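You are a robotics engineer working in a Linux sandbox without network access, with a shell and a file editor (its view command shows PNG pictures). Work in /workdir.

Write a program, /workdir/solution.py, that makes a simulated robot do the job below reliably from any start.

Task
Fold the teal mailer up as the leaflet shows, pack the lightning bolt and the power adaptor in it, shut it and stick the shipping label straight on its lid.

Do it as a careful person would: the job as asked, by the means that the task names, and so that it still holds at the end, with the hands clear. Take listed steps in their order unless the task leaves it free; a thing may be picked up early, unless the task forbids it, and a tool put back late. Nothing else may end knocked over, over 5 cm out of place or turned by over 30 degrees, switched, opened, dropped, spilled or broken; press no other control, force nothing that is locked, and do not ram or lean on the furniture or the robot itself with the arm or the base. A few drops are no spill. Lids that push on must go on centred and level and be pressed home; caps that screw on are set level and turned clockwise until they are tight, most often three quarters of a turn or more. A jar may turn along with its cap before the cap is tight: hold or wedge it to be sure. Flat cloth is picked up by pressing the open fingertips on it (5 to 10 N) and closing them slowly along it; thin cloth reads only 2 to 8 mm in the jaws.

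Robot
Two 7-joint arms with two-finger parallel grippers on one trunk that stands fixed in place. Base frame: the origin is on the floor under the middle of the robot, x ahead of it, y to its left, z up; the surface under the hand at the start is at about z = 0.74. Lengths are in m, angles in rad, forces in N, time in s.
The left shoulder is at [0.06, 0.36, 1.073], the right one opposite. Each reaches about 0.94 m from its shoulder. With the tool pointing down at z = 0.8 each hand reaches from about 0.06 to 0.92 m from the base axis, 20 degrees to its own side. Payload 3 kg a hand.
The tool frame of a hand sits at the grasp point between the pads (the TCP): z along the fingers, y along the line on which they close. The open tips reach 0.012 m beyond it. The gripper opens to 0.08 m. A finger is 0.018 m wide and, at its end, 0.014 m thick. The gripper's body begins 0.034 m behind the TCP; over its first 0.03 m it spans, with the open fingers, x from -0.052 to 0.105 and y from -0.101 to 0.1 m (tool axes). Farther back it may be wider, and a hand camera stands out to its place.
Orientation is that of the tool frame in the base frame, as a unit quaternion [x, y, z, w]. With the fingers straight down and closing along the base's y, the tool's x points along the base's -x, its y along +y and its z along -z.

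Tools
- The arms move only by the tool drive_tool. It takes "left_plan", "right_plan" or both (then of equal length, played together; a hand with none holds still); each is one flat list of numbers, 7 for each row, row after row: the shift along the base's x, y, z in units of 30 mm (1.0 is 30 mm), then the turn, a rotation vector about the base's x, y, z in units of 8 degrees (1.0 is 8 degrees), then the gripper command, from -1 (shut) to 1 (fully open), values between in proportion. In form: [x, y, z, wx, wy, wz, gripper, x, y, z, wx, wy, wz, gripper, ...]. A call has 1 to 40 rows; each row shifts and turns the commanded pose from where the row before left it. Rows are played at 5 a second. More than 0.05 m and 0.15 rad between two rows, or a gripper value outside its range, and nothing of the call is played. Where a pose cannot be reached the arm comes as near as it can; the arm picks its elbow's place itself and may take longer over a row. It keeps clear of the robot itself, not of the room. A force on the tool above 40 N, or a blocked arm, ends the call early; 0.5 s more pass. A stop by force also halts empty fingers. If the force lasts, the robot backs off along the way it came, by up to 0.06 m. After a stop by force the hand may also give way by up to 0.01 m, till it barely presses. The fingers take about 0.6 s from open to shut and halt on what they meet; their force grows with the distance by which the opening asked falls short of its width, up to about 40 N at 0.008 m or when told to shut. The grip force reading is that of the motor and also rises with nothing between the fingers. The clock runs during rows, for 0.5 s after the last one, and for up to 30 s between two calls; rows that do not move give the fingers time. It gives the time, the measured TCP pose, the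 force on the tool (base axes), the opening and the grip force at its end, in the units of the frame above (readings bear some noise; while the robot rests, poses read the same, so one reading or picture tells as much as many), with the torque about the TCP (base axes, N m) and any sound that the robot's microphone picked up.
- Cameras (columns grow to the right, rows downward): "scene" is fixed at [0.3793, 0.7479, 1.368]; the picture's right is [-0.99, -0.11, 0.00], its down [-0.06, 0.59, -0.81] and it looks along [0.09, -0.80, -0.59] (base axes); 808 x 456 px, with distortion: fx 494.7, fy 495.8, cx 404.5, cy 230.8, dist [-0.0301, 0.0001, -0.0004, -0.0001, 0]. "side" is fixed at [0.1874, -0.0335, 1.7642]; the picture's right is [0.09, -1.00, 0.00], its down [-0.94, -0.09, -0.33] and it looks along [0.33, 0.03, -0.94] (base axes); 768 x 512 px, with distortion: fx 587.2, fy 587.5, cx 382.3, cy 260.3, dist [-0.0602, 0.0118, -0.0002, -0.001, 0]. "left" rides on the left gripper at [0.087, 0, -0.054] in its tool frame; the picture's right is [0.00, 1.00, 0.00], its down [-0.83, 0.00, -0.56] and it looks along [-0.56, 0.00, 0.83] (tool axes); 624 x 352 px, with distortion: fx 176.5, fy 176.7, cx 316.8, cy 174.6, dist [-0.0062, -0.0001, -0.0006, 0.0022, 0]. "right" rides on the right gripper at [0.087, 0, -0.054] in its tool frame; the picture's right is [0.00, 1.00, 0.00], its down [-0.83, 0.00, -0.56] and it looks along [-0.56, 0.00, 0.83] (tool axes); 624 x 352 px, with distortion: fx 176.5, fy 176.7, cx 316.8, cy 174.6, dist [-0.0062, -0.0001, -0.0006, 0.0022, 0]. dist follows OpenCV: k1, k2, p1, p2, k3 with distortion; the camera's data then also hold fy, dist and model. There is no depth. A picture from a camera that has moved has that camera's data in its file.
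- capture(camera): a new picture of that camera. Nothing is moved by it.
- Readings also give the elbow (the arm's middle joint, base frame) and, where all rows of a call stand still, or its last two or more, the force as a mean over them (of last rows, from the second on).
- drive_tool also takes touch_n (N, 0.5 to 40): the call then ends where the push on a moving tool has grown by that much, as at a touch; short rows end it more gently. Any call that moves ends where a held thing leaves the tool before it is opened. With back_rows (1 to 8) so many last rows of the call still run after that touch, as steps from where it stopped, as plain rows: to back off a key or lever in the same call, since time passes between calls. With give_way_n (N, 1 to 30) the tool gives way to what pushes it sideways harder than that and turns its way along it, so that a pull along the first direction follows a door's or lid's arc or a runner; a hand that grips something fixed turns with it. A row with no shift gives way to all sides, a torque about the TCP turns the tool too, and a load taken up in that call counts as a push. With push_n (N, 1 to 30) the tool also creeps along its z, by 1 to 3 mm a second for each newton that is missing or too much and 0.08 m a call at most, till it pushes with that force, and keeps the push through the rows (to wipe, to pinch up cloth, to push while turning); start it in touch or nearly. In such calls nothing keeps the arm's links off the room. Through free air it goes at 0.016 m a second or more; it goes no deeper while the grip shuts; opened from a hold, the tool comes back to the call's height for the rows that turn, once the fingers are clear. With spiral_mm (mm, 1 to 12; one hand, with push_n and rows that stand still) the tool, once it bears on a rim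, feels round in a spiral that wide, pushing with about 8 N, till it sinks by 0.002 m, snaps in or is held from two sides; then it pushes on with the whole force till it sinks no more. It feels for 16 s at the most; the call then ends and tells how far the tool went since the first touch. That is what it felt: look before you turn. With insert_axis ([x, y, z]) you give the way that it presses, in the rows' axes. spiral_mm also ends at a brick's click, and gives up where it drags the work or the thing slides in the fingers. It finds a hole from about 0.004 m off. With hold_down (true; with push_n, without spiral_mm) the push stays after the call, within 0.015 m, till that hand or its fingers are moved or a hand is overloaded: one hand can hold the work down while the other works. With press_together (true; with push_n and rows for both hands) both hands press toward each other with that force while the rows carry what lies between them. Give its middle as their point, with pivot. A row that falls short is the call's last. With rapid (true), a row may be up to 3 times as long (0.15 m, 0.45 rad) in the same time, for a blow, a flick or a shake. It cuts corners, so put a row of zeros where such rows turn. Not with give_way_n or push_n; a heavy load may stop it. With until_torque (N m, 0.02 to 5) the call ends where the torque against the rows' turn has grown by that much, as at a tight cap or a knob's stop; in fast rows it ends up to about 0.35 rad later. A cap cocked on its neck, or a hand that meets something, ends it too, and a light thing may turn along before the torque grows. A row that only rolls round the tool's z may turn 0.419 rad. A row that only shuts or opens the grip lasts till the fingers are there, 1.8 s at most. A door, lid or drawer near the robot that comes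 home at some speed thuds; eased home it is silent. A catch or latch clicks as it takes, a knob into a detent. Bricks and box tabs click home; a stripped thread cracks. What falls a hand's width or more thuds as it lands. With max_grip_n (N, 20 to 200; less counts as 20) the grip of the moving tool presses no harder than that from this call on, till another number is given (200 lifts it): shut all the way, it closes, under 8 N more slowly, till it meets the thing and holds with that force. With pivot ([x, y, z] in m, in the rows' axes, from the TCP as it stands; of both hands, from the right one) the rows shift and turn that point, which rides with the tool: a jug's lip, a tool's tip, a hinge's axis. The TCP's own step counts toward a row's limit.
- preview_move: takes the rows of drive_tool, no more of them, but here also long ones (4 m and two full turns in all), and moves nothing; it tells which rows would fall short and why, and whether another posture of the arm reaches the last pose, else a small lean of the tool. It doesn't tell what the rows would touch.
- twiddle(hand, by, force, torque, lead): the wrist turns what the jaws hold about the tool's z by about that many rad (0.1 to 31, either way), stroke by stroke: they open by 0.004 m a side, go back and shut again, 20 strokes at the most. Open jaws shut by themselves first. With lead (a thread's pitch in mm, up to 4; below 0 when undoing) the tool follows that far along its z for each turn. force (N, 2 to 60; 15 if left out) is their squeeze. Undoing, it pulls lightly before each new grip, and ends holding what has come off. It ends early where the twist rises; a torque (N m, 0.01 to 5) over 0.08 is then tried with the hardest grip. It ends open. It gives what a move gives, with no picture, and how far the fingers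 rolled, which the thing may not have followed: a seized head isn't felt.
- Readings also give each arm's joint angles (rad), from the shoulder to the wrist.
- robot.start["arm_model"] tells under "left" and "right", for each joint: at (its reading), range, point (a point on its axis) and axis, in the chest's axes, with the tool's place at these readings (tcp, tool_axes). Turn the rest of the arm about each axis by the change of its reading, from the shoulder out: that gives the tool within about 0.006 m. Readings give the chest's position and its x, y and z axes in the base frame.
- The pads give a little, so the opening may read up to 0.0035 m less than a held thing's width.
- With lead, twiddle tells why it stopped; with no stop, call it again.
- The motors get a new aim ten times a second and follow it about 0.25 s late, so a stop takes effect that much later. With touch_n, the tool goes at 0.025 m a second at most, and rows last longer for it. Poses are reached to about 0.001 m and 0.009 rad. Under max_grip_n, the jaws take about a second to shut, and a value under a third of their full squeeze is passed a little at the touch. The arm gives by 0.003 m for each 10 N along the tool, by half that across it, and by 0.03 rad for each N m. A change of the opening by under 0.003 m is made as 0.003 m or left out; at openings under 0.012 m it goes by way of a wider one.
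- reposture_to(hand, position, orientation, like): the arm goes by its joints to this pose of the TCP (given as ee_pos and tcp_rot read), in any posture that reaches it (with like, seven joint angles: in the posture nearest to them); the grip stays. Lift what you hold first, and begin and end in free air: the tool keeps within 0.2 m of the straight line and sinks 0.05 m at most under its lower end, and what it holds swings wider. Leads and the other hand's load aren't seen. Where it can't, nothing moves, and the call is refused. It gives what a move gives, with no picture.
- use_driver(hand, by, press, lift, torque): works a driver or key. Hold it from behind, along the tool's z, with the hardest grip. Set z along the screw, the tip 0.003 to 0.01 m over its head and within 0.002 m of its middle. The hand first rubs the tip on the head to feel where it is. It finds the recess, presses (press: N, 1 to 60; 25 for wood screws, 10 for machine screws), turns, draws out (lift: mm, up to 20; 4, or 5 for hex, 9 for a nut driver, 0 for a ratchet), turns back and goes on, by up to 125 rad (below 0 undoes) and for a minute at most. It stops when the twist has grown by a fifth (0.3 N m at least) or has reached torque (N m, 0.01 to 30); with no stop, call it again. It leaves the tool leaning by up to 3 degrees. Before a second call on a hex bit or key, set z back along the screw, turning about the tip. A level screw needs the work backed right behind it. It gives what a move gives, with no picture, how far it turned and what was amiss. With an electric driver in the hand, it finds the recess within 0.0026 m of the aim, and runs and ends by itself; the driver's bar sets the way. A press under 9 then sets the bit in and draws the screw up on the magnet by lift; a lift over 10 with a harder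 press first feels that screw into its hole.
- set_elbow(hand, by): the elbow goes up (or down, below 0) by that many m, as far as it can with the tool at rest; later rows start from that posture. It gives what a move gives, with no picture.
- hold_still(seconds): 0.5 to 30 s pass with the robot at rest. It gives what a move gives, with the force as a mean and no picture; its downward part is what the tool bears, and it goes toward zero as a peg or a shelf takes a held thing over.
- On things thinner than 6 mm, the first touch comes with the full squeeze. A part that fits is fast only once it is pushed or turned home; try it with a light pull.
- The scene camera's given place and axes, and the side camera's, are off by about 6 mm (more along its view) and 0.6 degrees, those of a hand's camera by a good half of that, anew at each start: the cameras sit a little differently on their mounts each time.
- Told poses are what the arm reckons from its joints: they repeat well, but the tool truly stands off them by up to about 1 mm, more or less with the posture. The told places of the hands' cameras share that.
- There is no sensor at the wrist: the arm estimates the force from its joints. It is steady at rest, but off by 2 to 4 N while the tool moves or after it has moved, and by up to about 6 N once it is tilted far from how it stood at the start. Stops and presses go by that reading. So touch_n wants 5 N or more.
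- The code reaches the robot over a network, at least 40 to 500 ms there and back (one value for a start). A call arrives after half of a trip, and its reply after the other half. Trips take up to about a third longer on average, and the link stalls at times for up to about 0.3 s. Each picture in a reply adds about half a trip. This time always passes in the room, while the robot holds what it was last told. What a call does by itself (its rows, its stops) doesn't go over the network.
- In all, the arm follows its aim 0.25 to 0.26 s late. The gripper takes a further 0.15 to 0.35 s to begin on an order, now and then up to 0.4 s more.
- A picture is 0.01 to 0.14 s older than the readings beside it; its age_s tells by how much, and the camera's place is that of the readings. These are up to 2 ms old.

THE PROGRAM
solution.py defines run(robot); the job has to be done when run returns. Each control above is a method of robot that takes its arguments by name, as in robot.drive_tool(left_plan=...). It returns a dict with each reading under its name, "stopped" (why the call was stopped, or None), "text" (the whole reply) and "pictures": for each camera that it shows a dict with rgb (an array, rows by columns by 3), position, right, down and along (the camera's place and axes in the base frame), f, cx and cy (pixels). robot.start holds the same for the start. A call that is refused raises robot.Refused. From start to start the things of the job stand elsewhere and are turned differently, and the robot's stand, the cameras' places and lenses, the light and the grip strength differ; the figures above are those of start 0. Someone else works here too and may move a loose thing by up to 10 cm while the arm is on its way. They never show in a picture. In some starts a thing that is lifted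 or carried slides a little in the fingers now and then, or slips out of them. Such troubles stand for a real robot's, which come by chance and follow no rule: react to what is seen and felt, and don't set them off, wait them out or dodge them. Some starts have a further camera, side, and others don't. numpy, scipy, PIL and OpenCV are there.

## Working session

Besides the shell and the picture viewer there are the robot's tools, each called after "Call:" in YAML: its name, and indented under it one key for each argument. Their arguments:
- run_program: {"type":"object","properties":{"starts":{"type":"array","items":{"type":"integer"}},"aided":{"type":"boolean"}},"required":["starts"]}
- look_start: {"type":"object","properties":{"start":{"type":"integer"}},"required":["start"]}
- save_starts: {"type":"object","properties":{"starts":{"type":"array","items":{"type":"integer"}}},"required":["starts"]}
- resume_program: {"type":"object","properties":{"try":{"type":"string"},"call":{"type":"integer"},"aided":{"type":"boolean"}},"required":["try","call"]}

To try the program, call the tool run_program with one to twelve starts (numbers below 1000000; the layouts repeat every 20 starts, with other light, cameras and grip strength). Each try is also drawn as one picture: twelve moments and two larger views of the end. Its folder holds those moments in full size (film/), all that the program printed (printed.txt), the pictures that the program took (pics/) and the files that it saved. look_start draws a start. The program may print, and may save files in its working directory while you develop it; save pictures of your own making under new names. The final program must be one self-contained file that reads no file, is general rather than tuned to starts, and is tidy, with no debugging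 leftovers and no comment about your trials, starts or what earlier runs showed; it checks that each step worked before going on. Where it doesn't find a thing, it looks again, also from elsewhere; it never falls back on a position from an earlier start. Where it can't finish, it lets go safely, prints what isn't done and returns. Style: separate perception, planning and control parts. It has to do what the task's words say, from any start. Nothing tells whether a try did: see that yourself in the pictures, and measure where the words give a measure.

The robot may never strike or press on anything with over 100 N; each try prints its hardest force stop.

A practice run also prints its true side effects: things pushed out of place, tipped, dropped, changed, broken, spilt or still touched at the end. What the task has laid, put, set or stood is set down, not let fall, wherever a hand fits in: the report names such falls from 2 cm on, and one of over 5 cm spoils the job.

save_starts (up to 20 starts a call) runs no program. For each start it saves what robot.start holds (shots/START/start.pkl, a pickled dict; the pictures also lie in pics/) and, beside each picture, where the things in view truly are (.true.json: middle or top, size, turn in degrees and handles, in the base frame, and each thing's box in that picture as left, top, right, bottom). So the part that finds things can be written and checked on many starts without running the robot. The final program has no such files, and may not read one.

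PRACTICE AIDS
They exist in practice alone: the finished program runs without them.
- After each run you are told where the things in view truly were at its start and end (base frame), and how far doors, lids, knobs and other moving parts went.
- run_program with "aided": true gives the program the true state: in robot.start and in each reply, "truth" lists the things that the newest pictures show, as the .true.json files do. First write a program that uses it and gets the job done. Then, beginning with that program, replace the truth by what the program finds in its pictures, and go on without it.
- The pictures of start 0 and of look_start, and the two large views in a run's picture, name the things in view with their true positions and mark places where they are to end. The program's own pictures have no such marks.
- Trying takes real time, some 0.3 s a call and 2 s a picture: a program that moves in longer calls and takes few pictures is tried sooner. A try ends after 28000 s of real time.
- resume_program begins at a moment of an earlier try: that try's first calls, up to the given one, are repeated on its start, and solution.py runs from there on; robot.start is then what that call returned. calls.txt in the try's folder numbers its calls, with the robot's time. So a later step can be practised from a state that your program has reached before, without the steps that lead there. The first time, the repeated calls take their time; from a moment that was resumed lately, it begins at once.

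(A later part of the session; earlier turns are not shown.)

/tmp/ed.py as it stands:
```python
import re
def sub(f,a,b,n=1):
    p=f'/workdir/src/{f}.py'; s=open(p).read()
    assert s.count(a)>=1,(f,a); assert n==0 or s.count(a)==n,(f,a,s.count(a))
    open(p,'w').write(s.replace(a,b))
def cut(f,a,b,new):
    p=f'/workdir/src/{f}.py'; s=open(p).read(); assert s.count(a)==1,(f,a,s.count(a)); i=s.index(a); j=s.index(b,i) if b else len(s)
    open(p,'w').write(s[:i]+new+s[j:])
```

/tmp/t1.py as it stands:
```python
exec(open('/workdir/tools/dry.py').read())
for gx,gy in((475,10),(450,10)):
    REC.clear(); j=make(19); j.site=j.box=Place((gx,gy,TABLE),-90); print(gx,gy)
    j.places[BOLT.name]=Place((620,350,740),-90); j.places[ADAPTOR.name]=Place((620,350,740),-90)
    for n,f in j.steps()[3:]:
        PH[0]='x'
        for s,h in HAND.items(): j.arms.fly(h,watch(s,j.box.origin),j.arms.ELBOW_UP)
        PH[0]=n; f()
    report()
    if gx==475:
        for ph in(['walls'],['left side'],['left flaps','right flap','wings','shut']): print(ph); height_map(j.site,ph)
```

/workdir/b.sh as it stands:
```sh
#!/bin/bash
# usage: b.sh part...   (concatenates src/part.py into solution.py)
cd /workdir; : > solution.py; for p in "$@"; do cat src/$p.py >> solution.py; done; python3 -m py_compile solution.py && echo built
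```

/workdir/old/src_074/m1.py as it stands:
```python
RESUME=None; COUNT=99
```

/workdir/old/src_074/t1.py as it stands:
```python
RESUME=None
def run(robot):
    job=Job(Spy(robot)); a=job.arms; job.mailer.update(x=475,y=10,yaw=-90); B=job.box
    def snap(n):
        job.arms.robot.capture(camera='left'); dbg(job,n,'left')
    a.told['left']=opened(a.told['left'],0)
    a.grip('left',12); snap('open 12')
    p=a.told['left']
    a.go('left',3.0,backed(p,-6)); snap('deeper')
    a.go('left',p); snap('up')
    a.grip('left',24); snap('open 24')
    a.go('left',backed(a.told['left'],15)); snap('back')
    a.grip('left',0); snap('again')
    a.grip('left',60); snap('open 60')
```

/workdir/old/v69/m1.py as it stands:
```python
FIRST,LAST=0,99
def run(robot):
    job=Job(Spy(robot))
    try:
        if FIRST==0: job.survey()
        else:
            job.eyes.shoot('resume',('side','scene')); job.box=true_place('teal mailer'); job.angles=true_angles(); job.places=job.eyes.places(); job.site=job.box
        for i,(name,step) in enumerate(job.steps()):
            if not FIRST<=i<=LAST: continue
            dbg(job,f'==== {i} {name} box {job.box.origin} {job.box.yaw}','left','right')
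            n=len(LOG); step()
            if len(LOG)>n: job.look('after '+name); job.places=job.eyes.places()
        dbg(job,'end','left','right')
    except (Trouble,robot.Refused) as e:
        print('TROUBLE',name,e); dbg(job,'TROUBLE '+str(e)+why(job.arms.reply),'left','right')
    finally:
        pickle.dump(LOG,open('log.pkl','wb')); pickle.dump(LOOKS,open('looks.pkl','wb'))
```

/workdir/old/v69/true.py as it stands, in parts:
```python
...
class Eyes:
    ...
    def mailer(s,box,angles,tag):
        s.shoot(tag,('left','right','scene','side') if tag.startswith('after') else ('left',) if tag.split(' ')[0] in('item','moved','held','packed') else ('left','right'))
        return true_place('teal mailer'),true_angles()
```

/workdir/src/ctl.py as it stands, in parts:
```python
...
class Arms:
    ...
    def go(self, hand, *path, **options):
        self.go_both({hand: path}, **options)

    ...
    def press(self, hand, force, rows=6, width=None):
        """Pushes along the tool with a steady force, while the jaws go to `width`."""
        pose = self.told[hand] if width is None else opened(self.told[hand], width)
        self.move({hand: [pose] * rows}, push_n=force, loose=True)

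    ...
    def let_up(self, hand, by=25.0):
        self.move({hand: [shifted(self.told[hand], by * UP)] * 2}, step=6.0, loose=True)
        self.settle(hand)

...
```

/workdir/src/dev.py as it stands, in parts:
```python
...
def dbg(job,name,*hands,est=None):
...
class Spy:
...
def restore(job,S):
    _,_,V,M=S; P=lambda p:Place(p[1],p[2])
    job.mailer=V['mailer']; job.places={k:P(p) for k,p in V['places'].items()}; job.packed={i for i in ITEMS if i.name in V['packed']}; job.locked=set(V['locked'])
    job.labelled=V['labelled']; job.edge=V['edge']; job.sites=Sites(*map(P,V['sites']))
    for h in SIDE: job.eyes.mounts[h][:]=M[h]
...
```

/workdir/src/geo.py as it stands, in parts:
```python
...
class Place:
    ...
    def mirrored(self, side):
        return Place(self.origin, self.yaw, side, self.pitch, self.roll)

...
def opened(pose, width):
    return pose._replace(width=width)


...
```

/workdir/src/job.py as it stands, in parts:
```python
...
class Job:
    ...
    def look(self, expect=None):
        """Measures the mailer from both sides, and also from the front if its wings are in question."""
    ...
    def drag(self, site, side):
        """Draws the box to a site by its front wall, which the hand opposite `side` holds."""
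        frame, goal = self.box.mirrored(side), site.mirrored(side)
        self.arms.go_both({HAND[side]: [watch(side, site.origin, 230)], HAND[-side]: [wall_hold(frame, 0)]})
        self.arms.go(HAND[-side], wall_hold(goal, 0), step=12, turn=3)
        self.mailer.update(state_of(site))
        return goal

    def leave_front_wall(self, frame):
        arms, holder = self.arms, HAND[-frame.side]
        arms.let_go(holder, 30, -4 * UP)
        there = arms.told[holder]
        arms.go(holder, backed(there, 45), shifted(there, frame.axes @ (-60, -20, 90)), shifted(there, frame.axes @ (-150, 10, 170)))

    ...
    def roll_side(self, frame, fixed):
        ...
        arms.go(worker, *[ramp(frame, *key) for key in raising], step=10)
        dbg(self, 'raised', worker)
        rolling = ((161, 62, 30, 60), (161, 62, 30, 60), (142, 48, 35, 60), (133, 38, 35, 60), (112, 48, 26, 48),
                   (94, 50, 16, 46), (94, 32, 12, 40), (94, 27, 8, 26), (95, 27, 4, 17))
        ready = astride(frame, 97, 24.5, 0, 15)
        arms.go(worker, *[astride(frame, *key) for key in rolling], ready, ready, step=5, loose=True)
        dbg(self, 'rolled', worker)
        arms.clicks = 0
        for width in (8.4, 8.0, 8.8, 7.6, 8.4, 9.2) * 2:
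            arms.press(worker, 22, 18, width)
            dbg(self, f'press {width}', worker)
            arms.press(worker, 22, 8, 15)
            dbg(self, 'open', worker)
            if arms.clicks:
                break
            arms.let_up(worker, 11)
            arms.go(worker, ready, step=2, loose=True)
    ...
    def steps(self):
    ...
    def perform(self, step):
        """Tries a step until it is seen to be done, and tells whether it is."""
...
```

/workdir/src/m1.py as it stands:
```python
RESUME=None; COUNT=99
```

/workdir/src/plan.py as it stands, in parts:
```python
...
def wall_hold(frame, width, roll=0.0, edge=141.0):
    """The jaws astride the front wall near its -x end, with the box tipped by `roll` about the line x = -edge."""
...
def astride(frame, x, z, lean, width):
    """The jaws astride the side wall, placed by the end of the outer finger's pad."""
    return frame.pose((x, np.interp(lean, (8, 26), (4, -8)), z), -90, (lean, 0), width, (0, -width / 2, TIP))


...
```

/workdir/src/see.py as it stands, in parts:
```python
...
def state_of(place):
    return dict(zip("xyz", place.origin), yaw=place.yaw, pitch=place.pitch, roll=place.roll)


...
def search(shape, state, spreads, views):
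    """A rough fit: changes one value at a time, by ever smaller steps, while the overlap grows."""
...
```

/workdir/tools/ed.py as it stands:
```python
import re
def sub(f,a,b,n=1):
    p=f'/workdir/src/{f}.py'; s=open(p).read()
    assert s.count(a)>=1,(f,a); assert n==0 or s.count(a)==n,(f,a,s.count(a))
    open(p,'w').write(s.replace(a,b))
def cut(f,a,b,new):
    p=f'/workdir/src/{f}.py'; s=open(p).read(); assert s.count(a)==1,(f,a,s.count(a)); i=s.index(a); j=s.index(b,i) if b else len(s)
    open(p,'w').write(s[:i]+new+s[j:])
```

```bash
cd /workdir; for r in 079_start8 080_start19 080_start0 080_start12 079_start11 080_start10; do echo == $r; awk '/==== rolling the left/{f=1} /==== rolling the right/{f=0} f' runs/$r/dbg.txt | grep -E ' (rolled|press|open)' | sed -E 's/J\[[^]]*\]//; s/ l=.*//' | cut -c1-170; done
```

```text
== 079_start8
368 #193 rolled: l[-85.5   2.8  43.5] w17.4 F[ 1.  -7.  18.2]  box[1. 2. 1.] -90/0 b=77 f=85 li=113 lt=53
372 #194 press 8.4: l[-88.4   2.9  41.1] w10.6 F[-5.8 -5.5 20.5]  box[1. 2. 1.] -90/0 b=80 f=85 li=118 lt=58
376 #195 open: l[-87.9   4.3  34.6] w15.7 F[-2.1 -2.  18.2]  box[0. 1. 1.] -90/0 b=81 f=85 li=114 lt=59
382 #198 press 8.0: l[-90.4   4.7  34.3] w9.2 F[-3.  -1.6 22.3]  box[0. 0. 1.] -90/0 b=82 f=85 li=115 lt=64
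384 #199 open: l[-89.3   4.9  33.9] w15.4 F[-4.5 -4.2 23.8]  box[0. 0. 1.] -90/0 b=82 f=85 li=106 lt=70
391 #202 press 8.8: l[-89.7   4.1  33.9] w10.1 F[-6.2 -2.6 22. ]  box[0. 0. 1.] -90/0 b=82 f=85 li=110 lt=69
394 #203 open: l[-88.8   4.4  33.8] w15.1 F[-4.8 -3.5 21.3]  box[0. 0. 1.] -90/0 b=82 f=85 li=110 lt=69
401 #206 press 7.6: l[-89.9   4.7  33.9] w9.2 F[-6.8 -4.1 22. ]  box[0. 0. 1.] -90/0 b=82 f=85 li=110 lt=70
403 #207 open: l[-89.2   5.   33.8] w15.4 F[-4.4 -1.4 19.3]  box[0. 0. 1.] -90/0 b=82 f=85 li=110 lt=69
410 #210 press 8.4: l[-90.2   4.5  33.7] w9.2 F[-5.8 -2.8 23.7]  box[0. 0. 1.] -90/0 b=82 f=85 li=110 lt=70
412 #211 open: l[-89.4   4.7  33.9] w15.4 F[-5.9 -2.9 21.3]  box[0. 0. 1.] -90/0 b=82 f=85 li=110 lt=69
419 #214 press 9.2: l[-89.9   5.1  34. ] w10.4 F[-5.  -5.  20.6]  box[0. 0. 1.] -90/0 b=82 f=85 li=110 lt=69
422 #215 open: l[-89.    5.2  34. ] w15.4 F[-2.8 -3.6 19.2]  box[0. 0. 1.] -90/0 b=82 f=85 li=110 lt=69
429 #218 press 8.4: l[-89.9   4.8  36.9] w9.0 F[-7.4 -4.1 24.3]  box[0. 0. 1.] -90/0 b=82 f=85 li=116 lt=64
431 #219 open: l[-88.4   4.9  33.7] w15.1 F[-4.1 -2.4 23.6]  box[0. 0. 1.] -90/0 b=82 f=85 li=105 lt=70
437 #222 press 8.0: l[-90.2   4.6  36.2] w9.0 F[-5.8 -3.6 21.8]  box[0. 0. 1.] -90/0 b=82 f=85 li=116 lt=64
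440 #223 open: l[-89.    4.9  33.8] w15.1 F[-4.6 -3.2 24.1]  box[0. 0. 1.] -90/0 b=82 f=85 li=106 lt=69
446 #226 press 8.8: l[-89.5   5.2  33.7] w10.1 F[-5.9 -1.3 20.8]  box[0. 0. 1.] -90/0 b=83 f=85 li=107 lt=72
448 #227 open: l[-88.7   5.   32.4] w15.1 F[-5.2 -2.9 21.7]  box[0. 0. 1.] -90/0 <heard: click, click> b=83 f=86 li=99 lt=82
== 080_start19
286 #145 rolled: l[-84.4   2.3  47.8] w18.2 F[ 2.3 -6.6 29.2]  box[1. 2. 2.] -91/0 b=76 f=84 li=111 lt=51
290 #146 press 8.4: l[-87.    2.8  45.7] w12.9 F[-1.6 -3.1 22. ]  box[1. 2. 2.] -91/0 b=79 f=84 li=116 lt=55
292 #147 open: l[-87.4   4.2  35.7] w17.8 F[-2.1 -2.2 22. ]  box[-2.  2.  1.] -90/0 b=80 f=84 li=114 lt=53
300 #150 press 8.0: l[-90.4   5.   34.9] w9.8 F[-9.2 -2.  21.5]  box[-1.  1.  2.] -90/0 b=81 f=84 li=119 lt=59
302 #151 open: l[-88.9   5.1  34.1] w14.7 F[-4.8 -1.  20.7]  box[-1.  1.  1.] -90/0 b=82 f=84 li=106 lt=68
309 #154 press 8.8: l[-89.3   5.5  33.9] w10.5 F[-5.7 -1.1 21.2]  box[0. 2. 2.] -90/0 b=82 f=84 li=110 lt=69
312 #155 open: l[-88.7   5.8  33.9] w15.4 F[-4.3  0.3 21. ]  box[0. 2. 2.] -90/0 b=82 f=84 li=109 lt=69
319 #158 press 7.6: l[-90.2   5.4  34.1] w9.1 F[-7.1 -0.6 21.2]  box[-1.  1.  2.] -90/0 b=82 f=84 li=112 lt=68
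321 #159 open: l[-89.4   5.6  33.8] w15.4 F[-7.2 -2.3 23.7]  box[-1.  1.  1.] -90/0 b=82 f=84 li=110 lt=69
329 #162 press 8.4: l[-90.4   4.7  34.5] w8.8 F[-6.9 -1.8 21.6]  box[-1.  1.  2.] -90/0 b=82 f=84 li=115 lt=64
331 #163 open: l[-89.2   5.3  33.7] w15.0 F[-5.1 -2.2 24.1]  box[-1.  1.  1.] -90/0 b=82 f=84 li=106 lt=69
338 #166 press 9.2: l[-90.4   4.2  34. ] w10.5 F[-9.3 -2.2 21.2]  box[-1.  1.  2.] -90/0 b=82 f=84 li=110 lt=69
340 #167 open: l[-89.4   4.7  34. ] w15.4 F[-5.4  0.4 17.2]  box[-1.  1.  2.] -90/0 b=82 f=84 li=109 lt=69
348 #170 press 8.4: l[-89.8   4.9  33.6] w9.8 F[-9.5 -5.1 24.2]  box[-1.  1.  2.] -90/0 b=82 f=84 li=108 lt=71
350 #171 open: l[-88.7   5.   32.4] w15.0 F[-2.7 -1.9 17.4]  box[-1.  1.  2.] -90/0 <heard: click, click> b=83 f=85 li=98 lt=82
== 080_start0
352 #182 rolled: l[-85.8   3.5  40.9] w17.1 F[ 5.7 -1.1  8.7]  box[1. 2. 2.] -91/0 b=79 f=84 li=111 lt=56
356 #183 press 8.4: l[-88.6   4.   37.4] w8.7 F[-3.9 -4.2 23.3]  box[1. 3. 2.] -91/0 b=81 f=84 li=120 lt=60
359 #184 open: l[-87.2   3.6  33.9] w14.8 F[-0.6 -1.5 17.5]  box[1. 2. 2.] -90/0 b=82 f=84 li=108 lt=66
366 #187 press 8.0: l[-88.9   4.2  33.5] w9.5 F[-1.4 -5.6 20.4]  box[1. 2. 2.] -90/0 b=82 f=84 li=109 lt=71
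368 #188 open: l[-87.5   4.   32.2] w15.6 F[ 1.  -5.2 21.2]  box[1. 2. 2.] -90/0 <heard: click, click> b=84 f=85 li=98 lt=82
== 080_start12
288 #144 rolled: l[-86.1   3.3  42.6] w17.3 F[ 3.3 -1.5 12.2]  box[1. 1. 2.] -91/0 b=78 f=84 li=110 lt=56
292 #145 press 8.4: l[-88.7   4.6  35. ] w10.6 F[-4.6 -4.1 22. ]  box[0. 2. 2.] -90/0 b=81 f=84 li=121 lt=55
295 #146 open: l[-87.9   4.6  34. ] w14.7 F[-1.1 -3.2 22.2]  box[0. 2. 2.] -91/0 b=82 f=84 li=108 lt=66
302 #149 press 8.0: l[-89.9   5.3  33. ] w9.9 F[-5.1 -0.6 21.9]  box[0. 0. 2.] -90/0 b=83 f=84 li=104 lt=75
304 #150 open: l[-88.4   5.7  31.6] w15.0 F[-4.2 -0.4 23.1]  box[0. 0. 2.] -90/0 <heard: click, click> b=84 f=85
== 079_start11
334 #155 rolled: l[-85.9   4.4  45. ] w17.8 F[ 0.1 -1.1 22.9]  box[0. 5. 2.] -91/0 b=78 f=84 li=112 lt=53
339 #156 press 8.4: l[-89.2   5.4  36.7] w10.5 F[-6.4  0.9 12.1]  box[0. 5. 2.] -92/0 b=81 f=84 li=121 lt=57
342 #157 open: l[-87.7   4.4  34.6] w16.0 F[-4.9 -1.9 19. ]  box[-1.  4.  2.] -91/0 b=81 f=84 li=110 lt=61
348 #160 press 8.0: l[-90.    5.3  34.6] w9.0 F[-11.3  -2.5  23.1]  box[0. 4. 2.] -91/0 b=82 f=84 li=117 lt=63
351 #161 open: l[-88.1   5.7  33.6] w15.1 F[-6.7 -0.1 21.2]  box[0. 4. 2.] -91/0 b=82 f=84 li=105 lt=70
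358 #164 press 8.8: l[-90.2   5.5  34. ] w9.0 F[-8.9 -2.9 22.6]  box[-1.  4.  2.] -91/0 b=82 f=84 li=113 lt=67
361 #165 open: l[-89.2   5.9  33.6] w14.9 F[-6.9 -3.4 22.6]  box[-1.  4.  2.] -91/0 b=82 f=84 li=107 lt=69
368 #168 press 7.6: l[-90.1   4.6  34.2] w9.2 F[-11.2  -2.   20.4]  box[-1.  3.  2.] -91/0 b=82 f=85 li=113 lt=67
370 #169 open: l[-88.6   4.8  33.7] w15.1 F[-7.   0.8 19.9]  box[-1.  3.  2.] -91/0 b=82 f=85 li=107 lt=69
378 #172 press 8.4: l[-90.    5.5  33.4] w10.3 F[-11.8  -1.5  22.3]  box[-1.  3.  2.] -91/0 b=83 f=84 li=107 lt=72
381 #173 open: l[-88.5   5.5  32.3] w15.1 F[-7.5  1.2 19.9]  box[-1.  3.  2.] -91/0 <heard: click, click> b=84 f=85 li=96 lt=84
== 080_start10
323 #170 rolled: l[-86.    3.6  43.1] w15.6 F[-0.1 -4.5 15.7]  box[2. 1. 2.] -91/0 b=78 f=85 li=112 lt=57
328 #171 press 8.4: l[-88.2   4.5  35.1] w9.9 F[-4.5 -0.2 20.7]  box[2. 1. 2.] -91/0 b=81 f=85 li=122 lt=56
330 #172 open: l[-87.2   4.7  33.9] w15.0 F[-2.9 -1.6 24.4]  box[2. 1. 2.] -91/0 b=82 f=85 li=110 lt=64
336 #175 press 8.0: l[-89.7   5.5  33.7] w9.5 F[-3.1 -1.7 20.2]  box[ 1. -0.  2.] -90/0 b=82 f=85 li=111 lt=69
339 #176 open: l[-88.4   5.6  33.6] w15.4 F[-1.1 -2.7 22.2]  box[ 1. -0.  2.] -90/0 b=82 f=85 li=110 lt=69
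345 #179 press 8.8: l[-89.6   4.6  37. ] w9.0 F[-4.1 -3.9 22.5]  box[ 1. -0.  2.] -90/0 b=82 f=85 li=115 lt=64
347 #180 open: l[-88.4   5.2  33.4] w15.2 F[ 0.3 -2.7 21.2]  box[ 1. -0.  2.] -90/0 b=82 f=85 li=105 lt=70
354 #183 press 7.6: l[-89.5   4.6  36.4] w8.8 F[-4.4 -1.8 22.4]  box[ 1. -0.  2.] -90/0 b=82 f=85 li=115 lt=64
356 #184 open: l[-88.7   4.2  33.5] w15.0 F[-1.5 -1.  21.1]  box[ 1. -0.  2.] -90/0 b=82 f=85 li=105 lt=70
364 #187 press 8.4: l[-89.2   4.8  32.8] w9.9 F[-4.1 -1.  23.2]  box[ 1. -0.  2.] -90/0 b=83 f=85 li=103 lt=76
366 #188 open: l[-88.    4.8  31.6] w14.7 F[-2.  -0.9 21. ]  box[ 1. -0.  2.] -90/0 <heard: click, click> b=84 f=85 li=95 lt=85
```

```bash
cd /workdir; cat tools/res.py; cat src/t1.py; cat p.sh; sed -n 170,182p runs/080_start5/calls.txt | cut -c1-200; tail -3 runs/080_start5/printed.txt
```

```text
import sys,pickle,glob
d=glob.glob('/workdir/runs/'+sys.argv[1]+'*')[0]; S=[pickle.loads(s) for s in pickle.load(open(d+'/fits.pkl','rb'))[1]]
s=[s for s in S if sys.argv[2] in s[1]][0]; open('/workdir/src/m1.py','w').write(f'RESUME={s!r}; COUNT={sys.argv[3] if len(sys.argv)>3 else 99}\n'); print(d.split('/')[-1],'call',s[0],s[1])
RESUME=None
def run(robot):
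    job=Job(Spy(robot)); a=job.arms
    try:
        job.survey(); job.mailer.update(state_of(job.sites.home)); job.stand_back()
        heading=job.take_label()
        spot=job.label_spot(); ways=label_ways(job.places[LABEL],spot,heading); a.move({'right':ways.over[:1]},loose=True)
        held = Place(ways.over[0].pos + (TIP + 30) * ways.over[0].rot[:, 2], spot.yaw, pitch=-44)
        job.see_label(held, {"x": 8.0, "y": 8.0, "z": 8.0, "yaw": 6.0, "pitch": 8.0, "roll": 3.0}, 'left')
        robot.capture(camera='scene'); dbg(job,f'HELD {held.local(np.array(TRUTH[LABEL]["centre"])*1000)} {TRUTH[LABEL]["tilt"]} {TRUTH[LABEL]["yaw"]}','right')
    except Exception: dbg(job,"CRASH "+traceback.format_exc()[-400:])
    finally:
        pickle.dump(LOG,open('log.pkl','wb')); pickle.dump((FITS,STATES,job.eyes.mounts),open('fits.pkl','wb'))
#!/bin/bash
# usage: p.sh run [from-regex] [to-regex] [width]
cd /workdir; d=$(ls -d runs/${1:-*} | tail -1); sed -n "/${2:-.}/,/${3:-zzzz}/p" $d/dbg.txt | sed -e "${J:-s/ J\[[^]]*\]//g}" -e 's/ EST  TRUE $//' -e 's/  */ /g' -e 's/(the readings are from after the stop)//' | cut -c1-${4:-170}
170 331.9 s drive_tool
171 334.5 s drive_tool
172 336.5 s drive_tool
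173 337.3 s drive_tool
174 342.3 s drive_tool
175 344.9 s drive_tool
176 347.1 s drive_tool
177 347.9 s drive_tool
178 352.5 s drive_tool
179 355.1 s drive_tool
180 356.4 s drive_tool
181 357.2 s drive_tool
182 362.0 s drive_tool
Trouble in making room: the lightning bolt is not where it was
```

```bash
cd /workdir; cat > src/t2.py <<'E'

def run(robot):
    job=Job(Spy(robot)); arms=job.arms
    try:
        restore(job,RESUME); frame=job.sites.left.mirrored(-1); job.mailer.update(state_of(job.sites.left)); worker='left'
        ready=astride(frame,97,24.5,0,15)
        arms.told[worker]=opened(arms.told[worker],15)
        for force,width in PLAN:
            arms.let_up(worker, 11)
            arms.go(worker, ready, step=2, loose=True)
            arms.press(worker, force, 18, width)
            dbg(job, f'press {force} {width}', worker)
            arms.press(worker, force, 8, 15)
            dbg(job, 'open', worker)
            if arms.clicks: break
    except Exception: dbg(job,"CRASH "+traceback.format_exc()[-400:])
    finally:
        pickle.dump(LOG,open('log.pkl','wb'))
PLAN=[(28,8.4),(28,8.0),(28,8.8),(28,8.4)]
E
python3 tools/res.py 080_start5 'rolling the left side 0'; ./b.sh geo card see plan ctl job dev m1 t2
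```

```text
080_start5 call 137 ==== rolling the left side 0
built
```

Call:
resume_program:
  try: "080_start5"
  call: 176
  aided: true

```text
start 5: the program ran to its end; ended at 377 s after 12 calls; force stops 0; side effects: order box front is still touched; order box left roll is still touched; picture: runs/081_start5/film.png
truly, at the start (base frame, m): teal mailer middle [0.54, -0.007, 0.741], turned -116.0 degrees; lightning bolt middle [0.521, 0.299, 0.748], turned -13.0 degrees; teal mailer inside top [0.543, -0.009, 0.743], turned -116.0 degrees; power adaptor middle [0.666, 0.254, 0.751], turned -8.0 degrees; shipping label middle [0.763, -0.259, 0.815], turned -127.0 degrees; teal mailer left front ear middle [0.511, 0.134, 0.741], turned to -0.0 degrees (shut 90.0, open 0.0); teal mailer left inner wall middle [0.623, 0.168, 0.741], turned to 0.0 degrees (shut 90.0, open 0.0); teal mailer left wall top middle [0.609, 0.137, 0.741], turned to 0.0 degrees (shut 90.0, open 0.0); teal mailer right back ear middle [0.568, -0.148, 0.741], turned to 0.0 degrees (shut 90.0, open 0.0); teal mailer left outer wall middle [0.594, 0.106, 0.741], turned to -0.0 degrees (shut 90.0, open 0.0); teal mailer right lid wing middle [0.652, -0.177, 0.741], turned to 0.0 degrees (shut 90.0, open 0.0); teal mailer right inner wall middle [0.456, -0.182, 0.741], turned to 0.0 degrees (shut 90.0, open 0.0); teal mailer right wall top middle [0.471, -0.151, 0.741], turned to 0.0 degrees (shut 90.0, open 0.0); teal mailer right outer wall middle [0.486, -0.12, 0.741], turned to -0.0 degrees (shut 90.0, open 0.0); teal mailer front wall middle [0.46, 0.031, 0.741], turned to 0.0 degrees (shut 90.0, open 0.0); label feeder middle [0.794, -0.282, 0.777], turned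 -127.0 degrees
truly, at the end (base frame, m): teal mailer middle [0.476, 0.011, 0.742], turned -90.0 degrees; lightning bolt middle [0.699, 0.34, 0.748], turned 0.0 degrees; teal mailer inside top [0.48, 0.011, 0.743], turned -90.0 degrees; power adaptor middle [0.666, 0.254, 0.751], turned -8.0 degrees; shipping label middle [0.763, -0.259, 0.815], turned -127.0 degrees; teal mailer left inner wall middle [0.476, 0.097, 0.774], turned to 95.4 degrees (shut 90.0, open 0.0); teal mailer left outer wall middle [0.477, 0.104, 0.773], turned to 90.4 degrees (shut 90.0, open 0.0); teal mailer left back ear middle [0.511, 0.1, 0.774], turned to 90.1 degrees (shut 90.0, open 0.0); teal mailer left wall top middle [0.476, 0.1, 0.805], turned to 85.0 degrees (shut 90.0, open 0.0); teal mailer left front ear middle [0.442, 0.101, 0.774], turned to 90.1 degrees (shut 90.0, open 0.0); teal mailer right front ear middle [0.414, -0.104, 0.772], turned to -3.7 degrees (shut 90.0, open 0.0); teal mailer front wall middle [0.417, 0.011, 0.773], turned to 85.0 degrees (shut 90.0, open 0.0); teal mailer right outer wall middle [0.475, -0.114, 0.742], turned to 0.5 degrees (shut 90.0, open 0.0); teal mailer back wall middle [0.536, 0.01, 0.773], turned to 83.6 degrees (shut 90.0, open 0.0); teal mailer left lid wing middle [0.542, 0.116, 0.859], turned to 0.1 degrees (shut 90.0, open 0.0); teal mailer right wall top middle [0.475, -0.149, 0.742], turned to 1.1 degrees (shut 90.0, open 0.0)
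truly, parts that move: teal mailer left front ear turns from 90 (shut) to 0 (open) degrees: -0 at the start, -17 to 148.3 on the way, 90.1 at the end; teal mailer left inner wall turns from 90 (shut) to 0 (open) degrees: 0 at the start, 0 to 120.4 on the way, 95.4 at the end; teal mailer left wall top turns from 90 (shut) to 0 (open) degrees: 0 at the start, -0.3 to 85 on the way, 85 at the end; teal mailer right back ear turns from 90 (shut) to 0 (open) degrees: 0 at the start, -16.6 to 0 on the way, -2.7 at the end; teal mailer left outer wall turns from 90 (shut) to 0 (open) degrees: -0 at the start, -0.7 to 90.5 on the way, 90.4 at the end; teal mailer right lid wing turns from 90 (shut) to 0 (open) degrees: 0 at the start, -0.3 to 0.2 on the way, 0.2 at the end; teal mailer right inner wall turns from 90 (shut) to 0 (open) degrees: 0 at the start, 0 to 6.4 on the way, 6 at the end; teal mailer right wall top turns from 90 (shut) to 0 (open) degrees: 0 at the start, 0 to 8 on the way, 1.1 at the end
```

```bash
cd /workdir; ./p.sh '081*' . zzz 200
```

```text
355 #4 press 28 8.4: l[-90.8 5.6 33.8] w9.2 F[-7.8 -1.3 28.1] box[-1. 1. 2.] -90/0 b=82 f=85 li=112 lt=68 rfe=-4
357 #5 open: l[-89.7 5.7 33.6] w15.1 F[-6.3 -2.8 29.4] box[-1. 1. 2.] -90/0 b=82 f=85 li=110 lt=69 rfe=-4
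364 #8 press 28 8.0: l[-89.8 5.1 33.7] w9.2 F[-9. -3.5 28.7] box[0. 1. 2.] -90/0 b=83 f=85 li=109 lt=71 rfe=-4
367 #9 open: l[-88.8 5.3 33.5] w15.1 F[-5.3 -3.4 25.5] box[0. 1. 1.] -90/0 b=83 f=85 li=109 lt=69 rfe=-4
375 #12 press 28 8.8: l[-90.5 4.5 33.8] w9.3 F[-7.4 -3.6 26.8] box[-1. 1. 2.] -90/0 b=83 f=85 li=109 lt=71 rfe=-4
377 #13 open: l[-88.9 4.7 32. ] w15.3 F[-4.6 -3.4 27. ] box[-1. 1. 2.] -90/0 <heard: click, click> b=84 f=85 li=96 lt=85 rfe=-4
```

```bash
cd /workdir; python3 - <<'E'
s=open('src/t2.py').read()
s=s.replace("""            arms.press(worker, force, 18, width)
""","""            dbg(job, 'ready', worker)
            arms.press(worker, force, 8, 15)
            dbg(job, 'load', worker)
            arms.press(worker, force, 12, width)
""").replace("PLAN=[(28,8.4),(28,8.0),(28,8.8),(28,8.4)]","PLAN=[(25,8.4),(25,8.8),(25,8.0),(25,8.4),(25,8.8),(25,8.0)]")
open('src/t2.py','w').write(s)
E
./b.sh geo card see plan ctl job dev m1 t2
```

```text
built
```

Call:
resume_program:
  try: "080_start5"
  call: 176
  aided: true

```text
start 5: the program ran to its end; ended at 404 s after 30 calls; force stops 4, the hardest at 40 N; side effects: order box front is still touched; order box left side is still touched; order box left inner is still touched; order box left roll is still touched; picture: runs/082_start5/film.png
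truly, at the start (base frame, m): teal mailer middle [0.54, -0.007, 0.741], turned -116.0 degrees; lightning bolt middle [0.521, 0.299, 0.748], turned -13.0 degrees; teal mailer inside top [0.543, -0.009, 0.743], turned -116.0 degrees; power adaptor middle [0.666, 0.254, 0.751], turned -8.0 degrees; shipping label middle [0.763, -0.259, 0.815], turned -127.0 degrees; teal mailer left front ear middle [0.511, 0.134, 0.741], turned to -0.0 degrees (shut 90.0, open 0.0); teal mailer left inner wall middle [0.623, 0.168, 0.741], turned to 0.0 degrees (shut 90.0, open 0.0); teal mailer left wall top middle [0.609, 0.137, 0.741], turned to 0.0 degrees (shut 90.0, open 0.0); teal mailer right back ear middle [0.568, -0.148, 0.741], turned to 0.0 degrees (shut 90.0, open 0.0); teal mailer left outer wall middle [0.594, 0.106, 0.741], turned to -0.0 degrees (shut 90.0, open 0.0); teal mailer right lid wing middle [0.652, -0.177, 0.741], turned to 0.0 degrees (shut 90.0, open 0.0); teal mailer right inner wall middle [0.456, -0.182, 0.741], turned to 0.0 degrees (shut 90.0, open 0.0); teal mailer right wall top middle [0.471, -0.151, 0.741], turned to 0.0 degrees (shut 90.0, open 0.0); teal mailer right outer wall middle [0.486, -0.12, 0.741], turned to -0.0 degrees (shut 90.0, open 0.0); teal mailer front wall middle [0.46, 0.031, 0.741], turned to 0.0 degrees (shut 90.0, open 0.0); label feeder middle [0.794, -0.282, 0.777], turned -127.0 degrees
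truly, at the end (base frame, m): teal mailer middle [0.475, 0.012, 0.742], turned -90.0 degrees; lightning bolt middle [0.699, 0.34, 0.748], turned 0.0 degrees; teal mailer inside top [0.479, 0.012, 0.743], turned -90.0 degrees; power adaptor middle [0.666, 0.254, 0.751], turned -8.0 degrees; shipping label middle [0.763, -0.259, 0.815], turned -127.0 degrees; teal mailer left inner wall middle [0.476, 0.095, 0.777], turned to 108.1 degrees (shut 90.0, open 0.0); teal mailer left outer wall middle [0.476, 0.105, 0.773], turned to 89.9 degrees (shut 90.0, open 0.0); teal mailer left back ear middle [0.512, 0.102, 0.775], turned to 89.5 degrees (shut 90.0, open 0.0); teal mailer left wall top middle [0.476, 0.102, 0.806], turned to 65.1 degrees (shut 90.0, open 0.0); teal mailer left front ear middle [0.442, 0.102, 0.774], turned to 89.5 degrees (shut 90.0, open 0.0); teal mailer right front ear middle [0.414, -0.103, 0.772], turned to -3.7 degrees (shut 90.0, open 0.0); teal mailer front wall middle [0.416, 0.012, 0.773], turned to 84.8 degrees (shut 90.0, open 0.0); teal mailer right outer wall middle [0.475, -0.113, 0.743], turned to 0.5 degrees (shut 90.0, open 0.0); teal mailer back wall middle [0.536, 0.011, 0.773], turned to 82.2 degrees (shut 90.0, open 0.0); teal mailer left lid wing middle [0.544, 0.117, 0.859], turned to 0.1 degrees (shut 90.0, open 0.0); teal mailer right wall top middle [0.474, -0.148, 0.743], turned to 1.1 degrees (shut 90.0, open 0.0)
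truly, parts that move: teal mailer left front ear turns from 90 (shut) to 0 (open) degrees: -0 at the start, -0 to 91.9 on the way, 89.5 at the end; teal mailer left inner wall turns from 90 (shut) to 0 (open) degrees: 0 at the start, 0 to 112.6 on the way, 108.1 at the end; teal mailer left wall top turns from 90 (shut) to 0 (open) degrees: 0 at the start, 0 to 73.8 on the way, 65.1 at the end; teal mailer right back ear turns from 90 (shut) to 0 (open) degrees: 0 at the start, 0 to 0 on the way, 0 at the end; teal mailer left outer wall turns from 90 (shut) to 0 (open) degrees: -0 at the start, -0 to 90.5 on the way, 89.9 at the end; teal mailer right lid wing turns from 90 (shut) to 0 (open) degrees: 0 at the start, 0 to 0 on the way, 0 at the end; teal mailer right inner wall turns from 90 (shut) to 0 (open) degrees: 0 at the start, 0 to 0 on the way, 0 at the end; teal mailer right wall top turns from 90 (shut) to 0 (open) degrees: 0 at the start, 0 to 1.2 on the way, 1.1 at the end
```

```bash
cd /workdir; ./p.sh '082*' . zzz 200
```

```text
350 #3 ready: l[-89.7 4.9 37.6] w14.9 F[ 0.9 -0. 1.4] box[-2. 0. 2.] -90/0 b=82 f=85 li=112 lt=60 rfe=-4
352 #4 load: l[-89.2 5.2 33.7] w15.6 F[-0.9 -1.4 24. ] box[-2. 0. 2.] -90/0 b=82 f=85 li=103 lt=70 rfe=-4
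356 #5 press 25 8.4: l[-90.4 5.3 33.7] w12.2 F[-5.2 -2.2 25.7] box[-2. 1. 2.] -90/0 b=82 f=85 li=106 lt=70 rfe=-4
358 #6 open: l[-88.8 5.5 33.8] w15.1 F[-3. -2.4 26.8] box[-2. 0. 2.] -90/0 b=82 f=85 li=106 lt=69 rfe=-4
361 #8 ready: l[-89.9 4.5 36.1] w15.3 F[ 1.3 -0.8 -1.9] box[-3. 0. 2.] -90/0 b=82 f=85 li=110 lt=62 rfe=-4
363 #9 load: l[-88.4 4.7 33.5] w16.2 F[-2.4 -4.6 24.1] box[-2. 0. 2.] -90/0 b=82 f=85 li=100 lt=71 rfe=-4
366 #10 press 25 8.8: l[-90.1 4.8 33.6] w12.9 F[-5.9 -3.8 23.2] box[-2. 0. 2.] -90/0 b=82 f=85 li=104 lt=71 rfe=-4
368 #11 open: l[-88.6 4.8 33.7] w15.1 F[-4.4 -3.4 23.5] box[-2. 0. 2.] -90/0 b=82 f=85 li=105 lt=70 rfe=-4
370 #13 ready: l[-89.9 4.3 36.9] w15.1 F[ 1.1 -0. -2.2] box[-3. 0. 3.] -90/0 b=82 f=85 li=108 lt=65 rfe=-4
373 #14 load: l[-88.9 4.7 33.5] w16.1 F[-5. -4.4 26.5] box[-2. 0. 2.] -90/0 b=82 f=85 li=98 lt=74 rfe=-4
376 #15 press 25 8.0: l[-89.4 4.7 33.4] w14.4 F[-4. -4.3 23.6] box[-2. 0. 2.] -90/0 b=82 f=85 li=100 lt=73 rfe=-4
378 #16 open: l[-88.9 4.8 33.4] w15.8 F[-4.1 -4.6 26.3] box[-2. 0. 2.] -90/0 b=82 f=85 li=100 lt=73 rfe=-4
381 #18 ready: l[-89.7 3.9 36.2] w15.3 F[-1.4 0.1 -0.2] box[-2. 0. 3.] -90/0 b=82 f=85 li=106 lt=67 rfe=-4
383 #19 load: l[-88.8 4.3 33.3] w16.1 F[-5.1 -3.6 24. ] box[-2. 0. 2.] -90/0 b=82 f=85 li=98 lt=74 rfe=-4
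384 #20 press 25 8.4: l[-90.1 5.5 34.3] w9.2 F[-4.4 0.6 3.4] box[-1. 0. 2.] -91/0 b=82 f=85 li=113 lt=67 rfe=-4
387 #21 open: l[-88.7 5.2 33.6] w15.1 F[-5. -2.6 24.3] box[-2. 0. 2.] -90/0 b=83 f=85 li=102 lt=71 rfe=-4
390 #23 ready: l[-89.6 4.8 36. ] w15.4 F[-1.7 0.9 -1.7] box[-2. 0. 2.] -90/0 b=82 f=85 li=108 lt=64 rfe=-4
392 #24 load: l[-88.5 4.7 33.2] w16.2 F[-6.1 -2.6 25.2] box[-2. 0. 2.] -90/0 b=82 f=85 li=98 lt=73 rfe=-4
393 #25 press 25 8.8: l[-90.6 5.4 34.3] w9.2 F[-4.8 0.1 1. ] box[-1. 0. 2.] -91/0 b=82 f=85 li=112 lt=68 rfe=-4
396 #26 open: l[-88.2 5.5 33.6] w15.1 F[-6.4 -5.3 27. ] box[-1. 0. 2.] -91/0 b=83 f=85 li=103 lt=71 rfe=-4
398 #28 ready: l[-89.6 4. 36.8] w14.9 F[-0.2 -0.3 -2.1] box[-2. 0. 3.] -90/1 b=82 f=86 li=106 lt=67 rfe=-4
400 #29 load: l[-88.5 4.7 33.6] w15.8 F[-5.1 -4.2 26.5] box[-2. 0. 2.] -90/0 b=82 f=85 li=100 lt=72 rfe=-4
402 #30 press 25 8.0: l[-90.3 5.3 33.9] w9.3 F[-10.6 -3.6 17.3] box[0. 0. 2.] -90/0 b=82 f=85 li=111 lt=69 rfe=-4
404 #31 open: l[-89. 6. 34.5] w14.9 F[-1.1 -0.1 2.6] box[-2. 0. 2.] -90/0 b=82 f=85 li=108 lt=65 rfe=-4
```

```bash
cd /workdir; python3 - <<'E'
import glob,re,collections
S=collections.defaultdict(list)
for d in sorted(glob.glob('runs/0[67]*')+glob.glob('runs/080*')):
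    try: L=open(d+'/dbg.txt').read().split('\n')
    except: continue
    for a,b in zip(L,L[1:]):
        m=re.search(r' press ([\d.]+): ([lr])\[ *(\S+) +(\S+) +([\d.]+) *\] w([\d.]+)',a)
        if m and ' open:' in b and float(m[5])<35.2:
            S[m[2],float(m[1])].append((float(m[6]),'click' in a+b))
for k in sorted(S): print(k,sum(c for _,c in S[k]),len(S[k]),' '.join(f"{w}{'*' if c else ''}" for w,c in sorted(S[k])))
E
```

```text
('l', 7.6) 2 6 9.1 9.2 9.2 9.2 9.2* 9.3*
('l', 8.0) 4 18 9.0 9.1 9.1 9.2 9.2 9.2 9.2 9.3 9.4 9.4 9.5 9.5 9.5* 9.6* 9.7 9.7* 9.8 9.9*
('l', 8.4) 5 18 8.8 9.0 9.2 9.2 9.2 9.4 9.5* 9.8* 9.9 9.9* 10.1* 10.3* 10.5 10.6 10.6 10.7 11.0 14.8
('l', 8.8) 12 19 8.7 9.0 9.4* 9.5* 9.6* 9.8* 9.9* 9.9* 10.0 10.0* 10.1 10.1* 10.1* 10.2 10.3 10.3* 10.4* 10.4* 10.5
('l', 9.2) 0 3 10.4 10.5 10.6
('r', 7.6) 5 6 9.1* 9.2* 9.2* 9.4* 9.6* 12.8
('r', 8.0) 3 3 9.5* 9.6* 9.6*
('r', 8.4) 4 4 9.5* 9.5* 9.5* 9.6*
('r', 8.8) 9 10 9.2* 9.4* 9.5* 9.5* 9.6* 9.6* 9.6* 9.7* 9.9 10.1*
```

```bash
cd /workdir; cat > /tmp/e.py <<'E'
exec(open('/workdir/tools/ed.py').read())
sub('job','(8.4, 8.0, 8.8, 7.6, 8.4, 9.2) * 2','(8.4, 8.0, 8.8, 8.6, 8.2, 8.8) * 4')
E
python3 /tmp/e.py; cat > src/t2.py <<'E'

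def run(robot):
    job=Job(Spy(robot)); arms=job.arms
    try:
        restore(job,RESUME); frame=job.sites.left.mirrored(-1); job.mailer.update(state_of(job.sites.left)); worker='left'
        arms.told[worker]=opened(arms.told[worker],15); arms.told['right']=wall_hold(frame,0)
        arms.let_up(worker, 20)
        arms.go(worker, astride(frame, 105, 110, 0, 30), astride(frame, 200, 180, 0, 30))
        job.leave_front_wall(job.drag(job.sites.left, -1))
        step=[s for s in job.steps() if s.name=='rolling the left side'][0]
        job.look(step.expect); robot.capture(camera='scene')
        print(job.perform(step))
    except Exception: dbg(job,"CRASH "+traceback.format_exc()[-400:])
    finally:
        pickle.dump(LOG,open('log.pkl','wb'))
E
./b.sh geo card see plan ctl job dev m1 t2
```

```text
built
```

Call:
resume_program:
  try: "080_start5"
  call: 176
  aided: true

```text
start 5: the program ran to its end; ended at 452 s after 55 calls; force stops 0; side effects: none; picture: runs/083_start5/film.png
truly, at the start (base frame, m): teal mailer middle [0.54, -0.007, 0.741], turned -116.0 degrees; lightning bolt middle [0.521, 0.299, 0.748], turned -13.0 degrees; teal mailer inside top [0.543, -0.009, 0.743], turned -116.0 degrees; power adaptor middle [0.666, 0.254, 0.751], turned -8.0 degrees; shipping label middle [0.763, -0.259, 0.815], turned -127.0 degrees; teal mailer left front ear middle [0.511, 0.134, 0.741], turned to -0.0 degrees (shut 90.0, open 0.0); teal mailer left inner wall middle [0.623, 0.168, 0.741], turned to 0.0 degrees (shut 90.0, open 0.0); teal mailer left wall top middle [0.609, 0.137, 0.741], turned to 0.0 degrees (shut 90.0, open 0.0); teal mailer right back ear middle [0.568, -0.148, 0.741], turned to 0.0 degrees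 (shut 90.0, open 0.0); teal mailer left outer wall middle [0.594, 0.106, 0.741], turned to -0.0 degrees (shut 90.0, open 0.0); teal mailer right lid wing middle [0.652, -0.177, 0.741], turned to 0.0 degrees (shut 90.0, open 0.0); teal mailer right inner wall middle [0.456, -0.182, 0.741], turned to 0.0 degrees (shut 90.0, open 0.0); teal mailer right wall top middle [0.471, -0.151, 0.741], turned to 0.0 degrees (shut 90.0, open 0.0); teal mailer right outer wall middle [0.486, -0.12, 0.741], turned to -0.0 degrees (shut 90.0, open 0.0); teal mailer front wall middle [0.46, 0.031, 0.741], turned to 0.0 degrees (shut 90.0, open 0.0); label feeder middle [0.794, -0.282, 0.777], turned -127.0 degrees
truly, at the end (base frame, m): teal mailer middle [0.475, 0.012, 0.741], turned -90.0 degrees; lightning bolt middle [0.699, 0.34, 0.748], turned 0.0 degrees; teal mailer inside top [0.479, 0.012, 0.743], turned -90.0 degrees; power adaptor middle [0.666, 0.254, 0.751], turned -8.0 degrees; shipping label middle [0.763, -0.259, 0.815], turned -127.0 degrees; teal mailer tuck flap middle [0.531, 0.012, 0.942], turned to -0.0 degrees (shut 90.0, open 0.0); teal mailer left lid wing middle [0.533, 0.118, 0.86], turned to -0.2 degrees (shut 90.0, open 0.0); teal mailer right lid wing middle [0.533, -0.093, 0.86], turned to 0.2 degrees (shut 90.0, open 0.0); teal mailer left wall top middle [0.475, 0.102, 0.805], turned to 88.2 degrees (shut 90.0, open 0.0); teal mailer lid middle [0.533, 0.012, 0.859], turned to 3.7 degrees (shut 90.0, open 0.0); teal mailer left outer wall middle [0.475, 0.106, 0.773], turned to 89.5 degrees (shut 90.0, open 0.0); teal mailer left inner wall middle [0.475, 0.099, 0.774], turned to 91.1 degrees (shut 90.0, open 0.0); teal mailer right back ear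 middle [0.534, -0.103, 0.772], turned to -2.3 degrees (shut 90.0, open 0.0); teal mailer right front ear middle [0.416, -0.103, 0.772], turned to -3.6 degrees (shut 90.0, open 0.0); teal mailer left back ear middle [0.507, 0.102, 0.773], turned to 89.5 degrees (shut 90.0, open 0.0); teal mailer left front ear middle [0.442, 0.102, 0.773], turned to 89.5 degrees (shut 90.0, open 0.0)
truly, parts that move: teal mailer left front ear turns from 90 (shut) to 0 (open) degrees: -0 at the start, -0 to 91 on the way, 89.5 at the end; teal mailer left inner wall turns from 90 (shut) to 0 (open) degrees: 0 at the start, 0 to 122.6 on the way, 91.1 at the end; teal mailer left wall top turns from 90 (shut) to 0 (open) degrees: 0 at the start, 0 to 89.2 on the way, 88.2 at the end; teal mailer right back ear turns from 90 (shut) to 0 (open) degrees: 0 at the start, -2.6 to 0 on the way, -2.3 at the end; teal mailer left outer wall turns from 90 (shut) to 0 (open) degrees: -0 at the start, -0 to 90.5 on the way, 89.5 at the end; teal mailer right lid wing turns from 90 (shut) to 0 (open) degrees: 0 at the start, 0 to 0.2 on the way, 0.2 at the end; teal mailer right inner wall turns from 90 (shut) to 0 (open) degrees: 0 at the start, 0 to 6 on the way, 1.2 at the end; teal mailer right wall top turns from 90 (shut) to 0 (open) degrees: 0 at the start, 0 to 8.2 on the way, 1.1 at the end
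True
```

```bash
cd /workdir; ./p.sh '083*' . zzz 220 | head -60
```

```text
362 #13 look: sup 0.86 at(476,11,-90) err(-0.4,-2.4,0.1) EST b=77 f=82 lbe=80 li=44 lo=52 lt=46 l=6 TRUE b=78 f=83 lfe=84 li=70 lo=51 lt=37 l=4 rbe=-3 rfe=-4
362 #13 ==== rolling the left side 0:
370 #18 confirm: sup 0.60 at(476,12,-90) err(-0.4,-1.3,0.3) EST b=77 f=82 lbe=80 li=44 lo=52 lt=46 l=6 TRUE b=78 f=83 lfe=84 li=70 lo=51 lt=37 l=4 rbe=-3 rfe=-4
374 #20 holding: r[ 63.3 -60.6 53.1] w2.9 F[0.6 0.1 1.5] box[-2. 0. 2.] -90/0 b=78 f=85 lfe=84 li=69 lo=51 lt=37 l=4 rbe=-3 rfe=-4
388 #27 raised: l[-114.7 -7.7 102.9] w0.0 F[-2.4 0.5 -2.7] box[-2. 0. 2.] -90/0 b=76 f=85 lfe=84 li=69 lo=51 lt=37 l=4 rbe=-2 rfe=-4 ri=6
397 #28 rolled: l[-85.1 3.4 45.3] w20.4 F[ 3.5 -3.6 19.3] box[0. 2. 2.] -91/0 b=76 f=84 li=114 lt=46 l=4 rbe=-2 rfe=-4 ri=6
401 #29 press 8.4: l[-88.8 3.5 42.3] w12.0 F[-6.5 -5.5 23.3] box[0. 2. 2.] -91/0 b=78 f=84 li=123 lt=51 l=4 rbe=-2 rfe=-4 ri=6
403 #30 open: l[-87.7 4. 36.1] w18.4 F[-2.8 -5.1 21.3] box[-3. 1. 2.] -90/0 b=79 f=84 li=122 lt=44 l=4 rbe=-2 rfe=-4 ri=6
410 #33 press 8.0: l[-90.4 4.5 35. ] w10.2 F[-7.3 -4.9 22.8] box[-1. 1. 2.] -90/0 b=81 f=85 li=120 lt=58 l=4 rbe=-2 rfe=-4 ri=6
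413 #34 open: l[-88.8 4.6 33.8] w15.3 F[-3.7 -1. 21.6] box[-1. 1. 2.] -90/0 b=82 f=85 li=106 lt=68 l=4 rbe=-2 rfe=-4 ri=6
420 #37 press 8.8: l[-90.4 4.4 34.1] w9.2 F[-6.2 -1.9 21.5] box[-1. 1. 2.] -90/0 b=82 f=85 li=113 lt=67 l=4 rbe=-2 rfe=-4 ri=6
422 #38 open: l[-89.4 4.4 33.6] w15.1 F[-4.6 -0.2 20.6] box[-1. 1. 2.] -90/0 b=82 f=85 li=108 lt=69 l=4 rbe=-2 rfe=-4 ri=6
429 #41 press 8.6: l[-90.2 4.7 33.6] w9.9 F[-5.3 -3.5 21.6] box[-1. 1. 2.] -90/0 b=83 f=85 li=107 lt=72 l=4 rbe=-2 rfe=-4 ri=6
432 #42 open: l[-89.3 4.9 32.3] w14.9 F[-3. -4. 22.2] box[-1. 1. 2.] -90/0 <heard: click, click> b=84 f=85 li=97 lt=83 l=4 rbe=-2 rfe=-4 ri=6
451 #55 look: sup 0.88 at(475,8,-90) err(0.1,-3.7,0.2) EST b=87 f=87 lfe=82 lo=84 l=5 TRUE b=88 f=87 l=4 rbe=-2 rfe=-4
```

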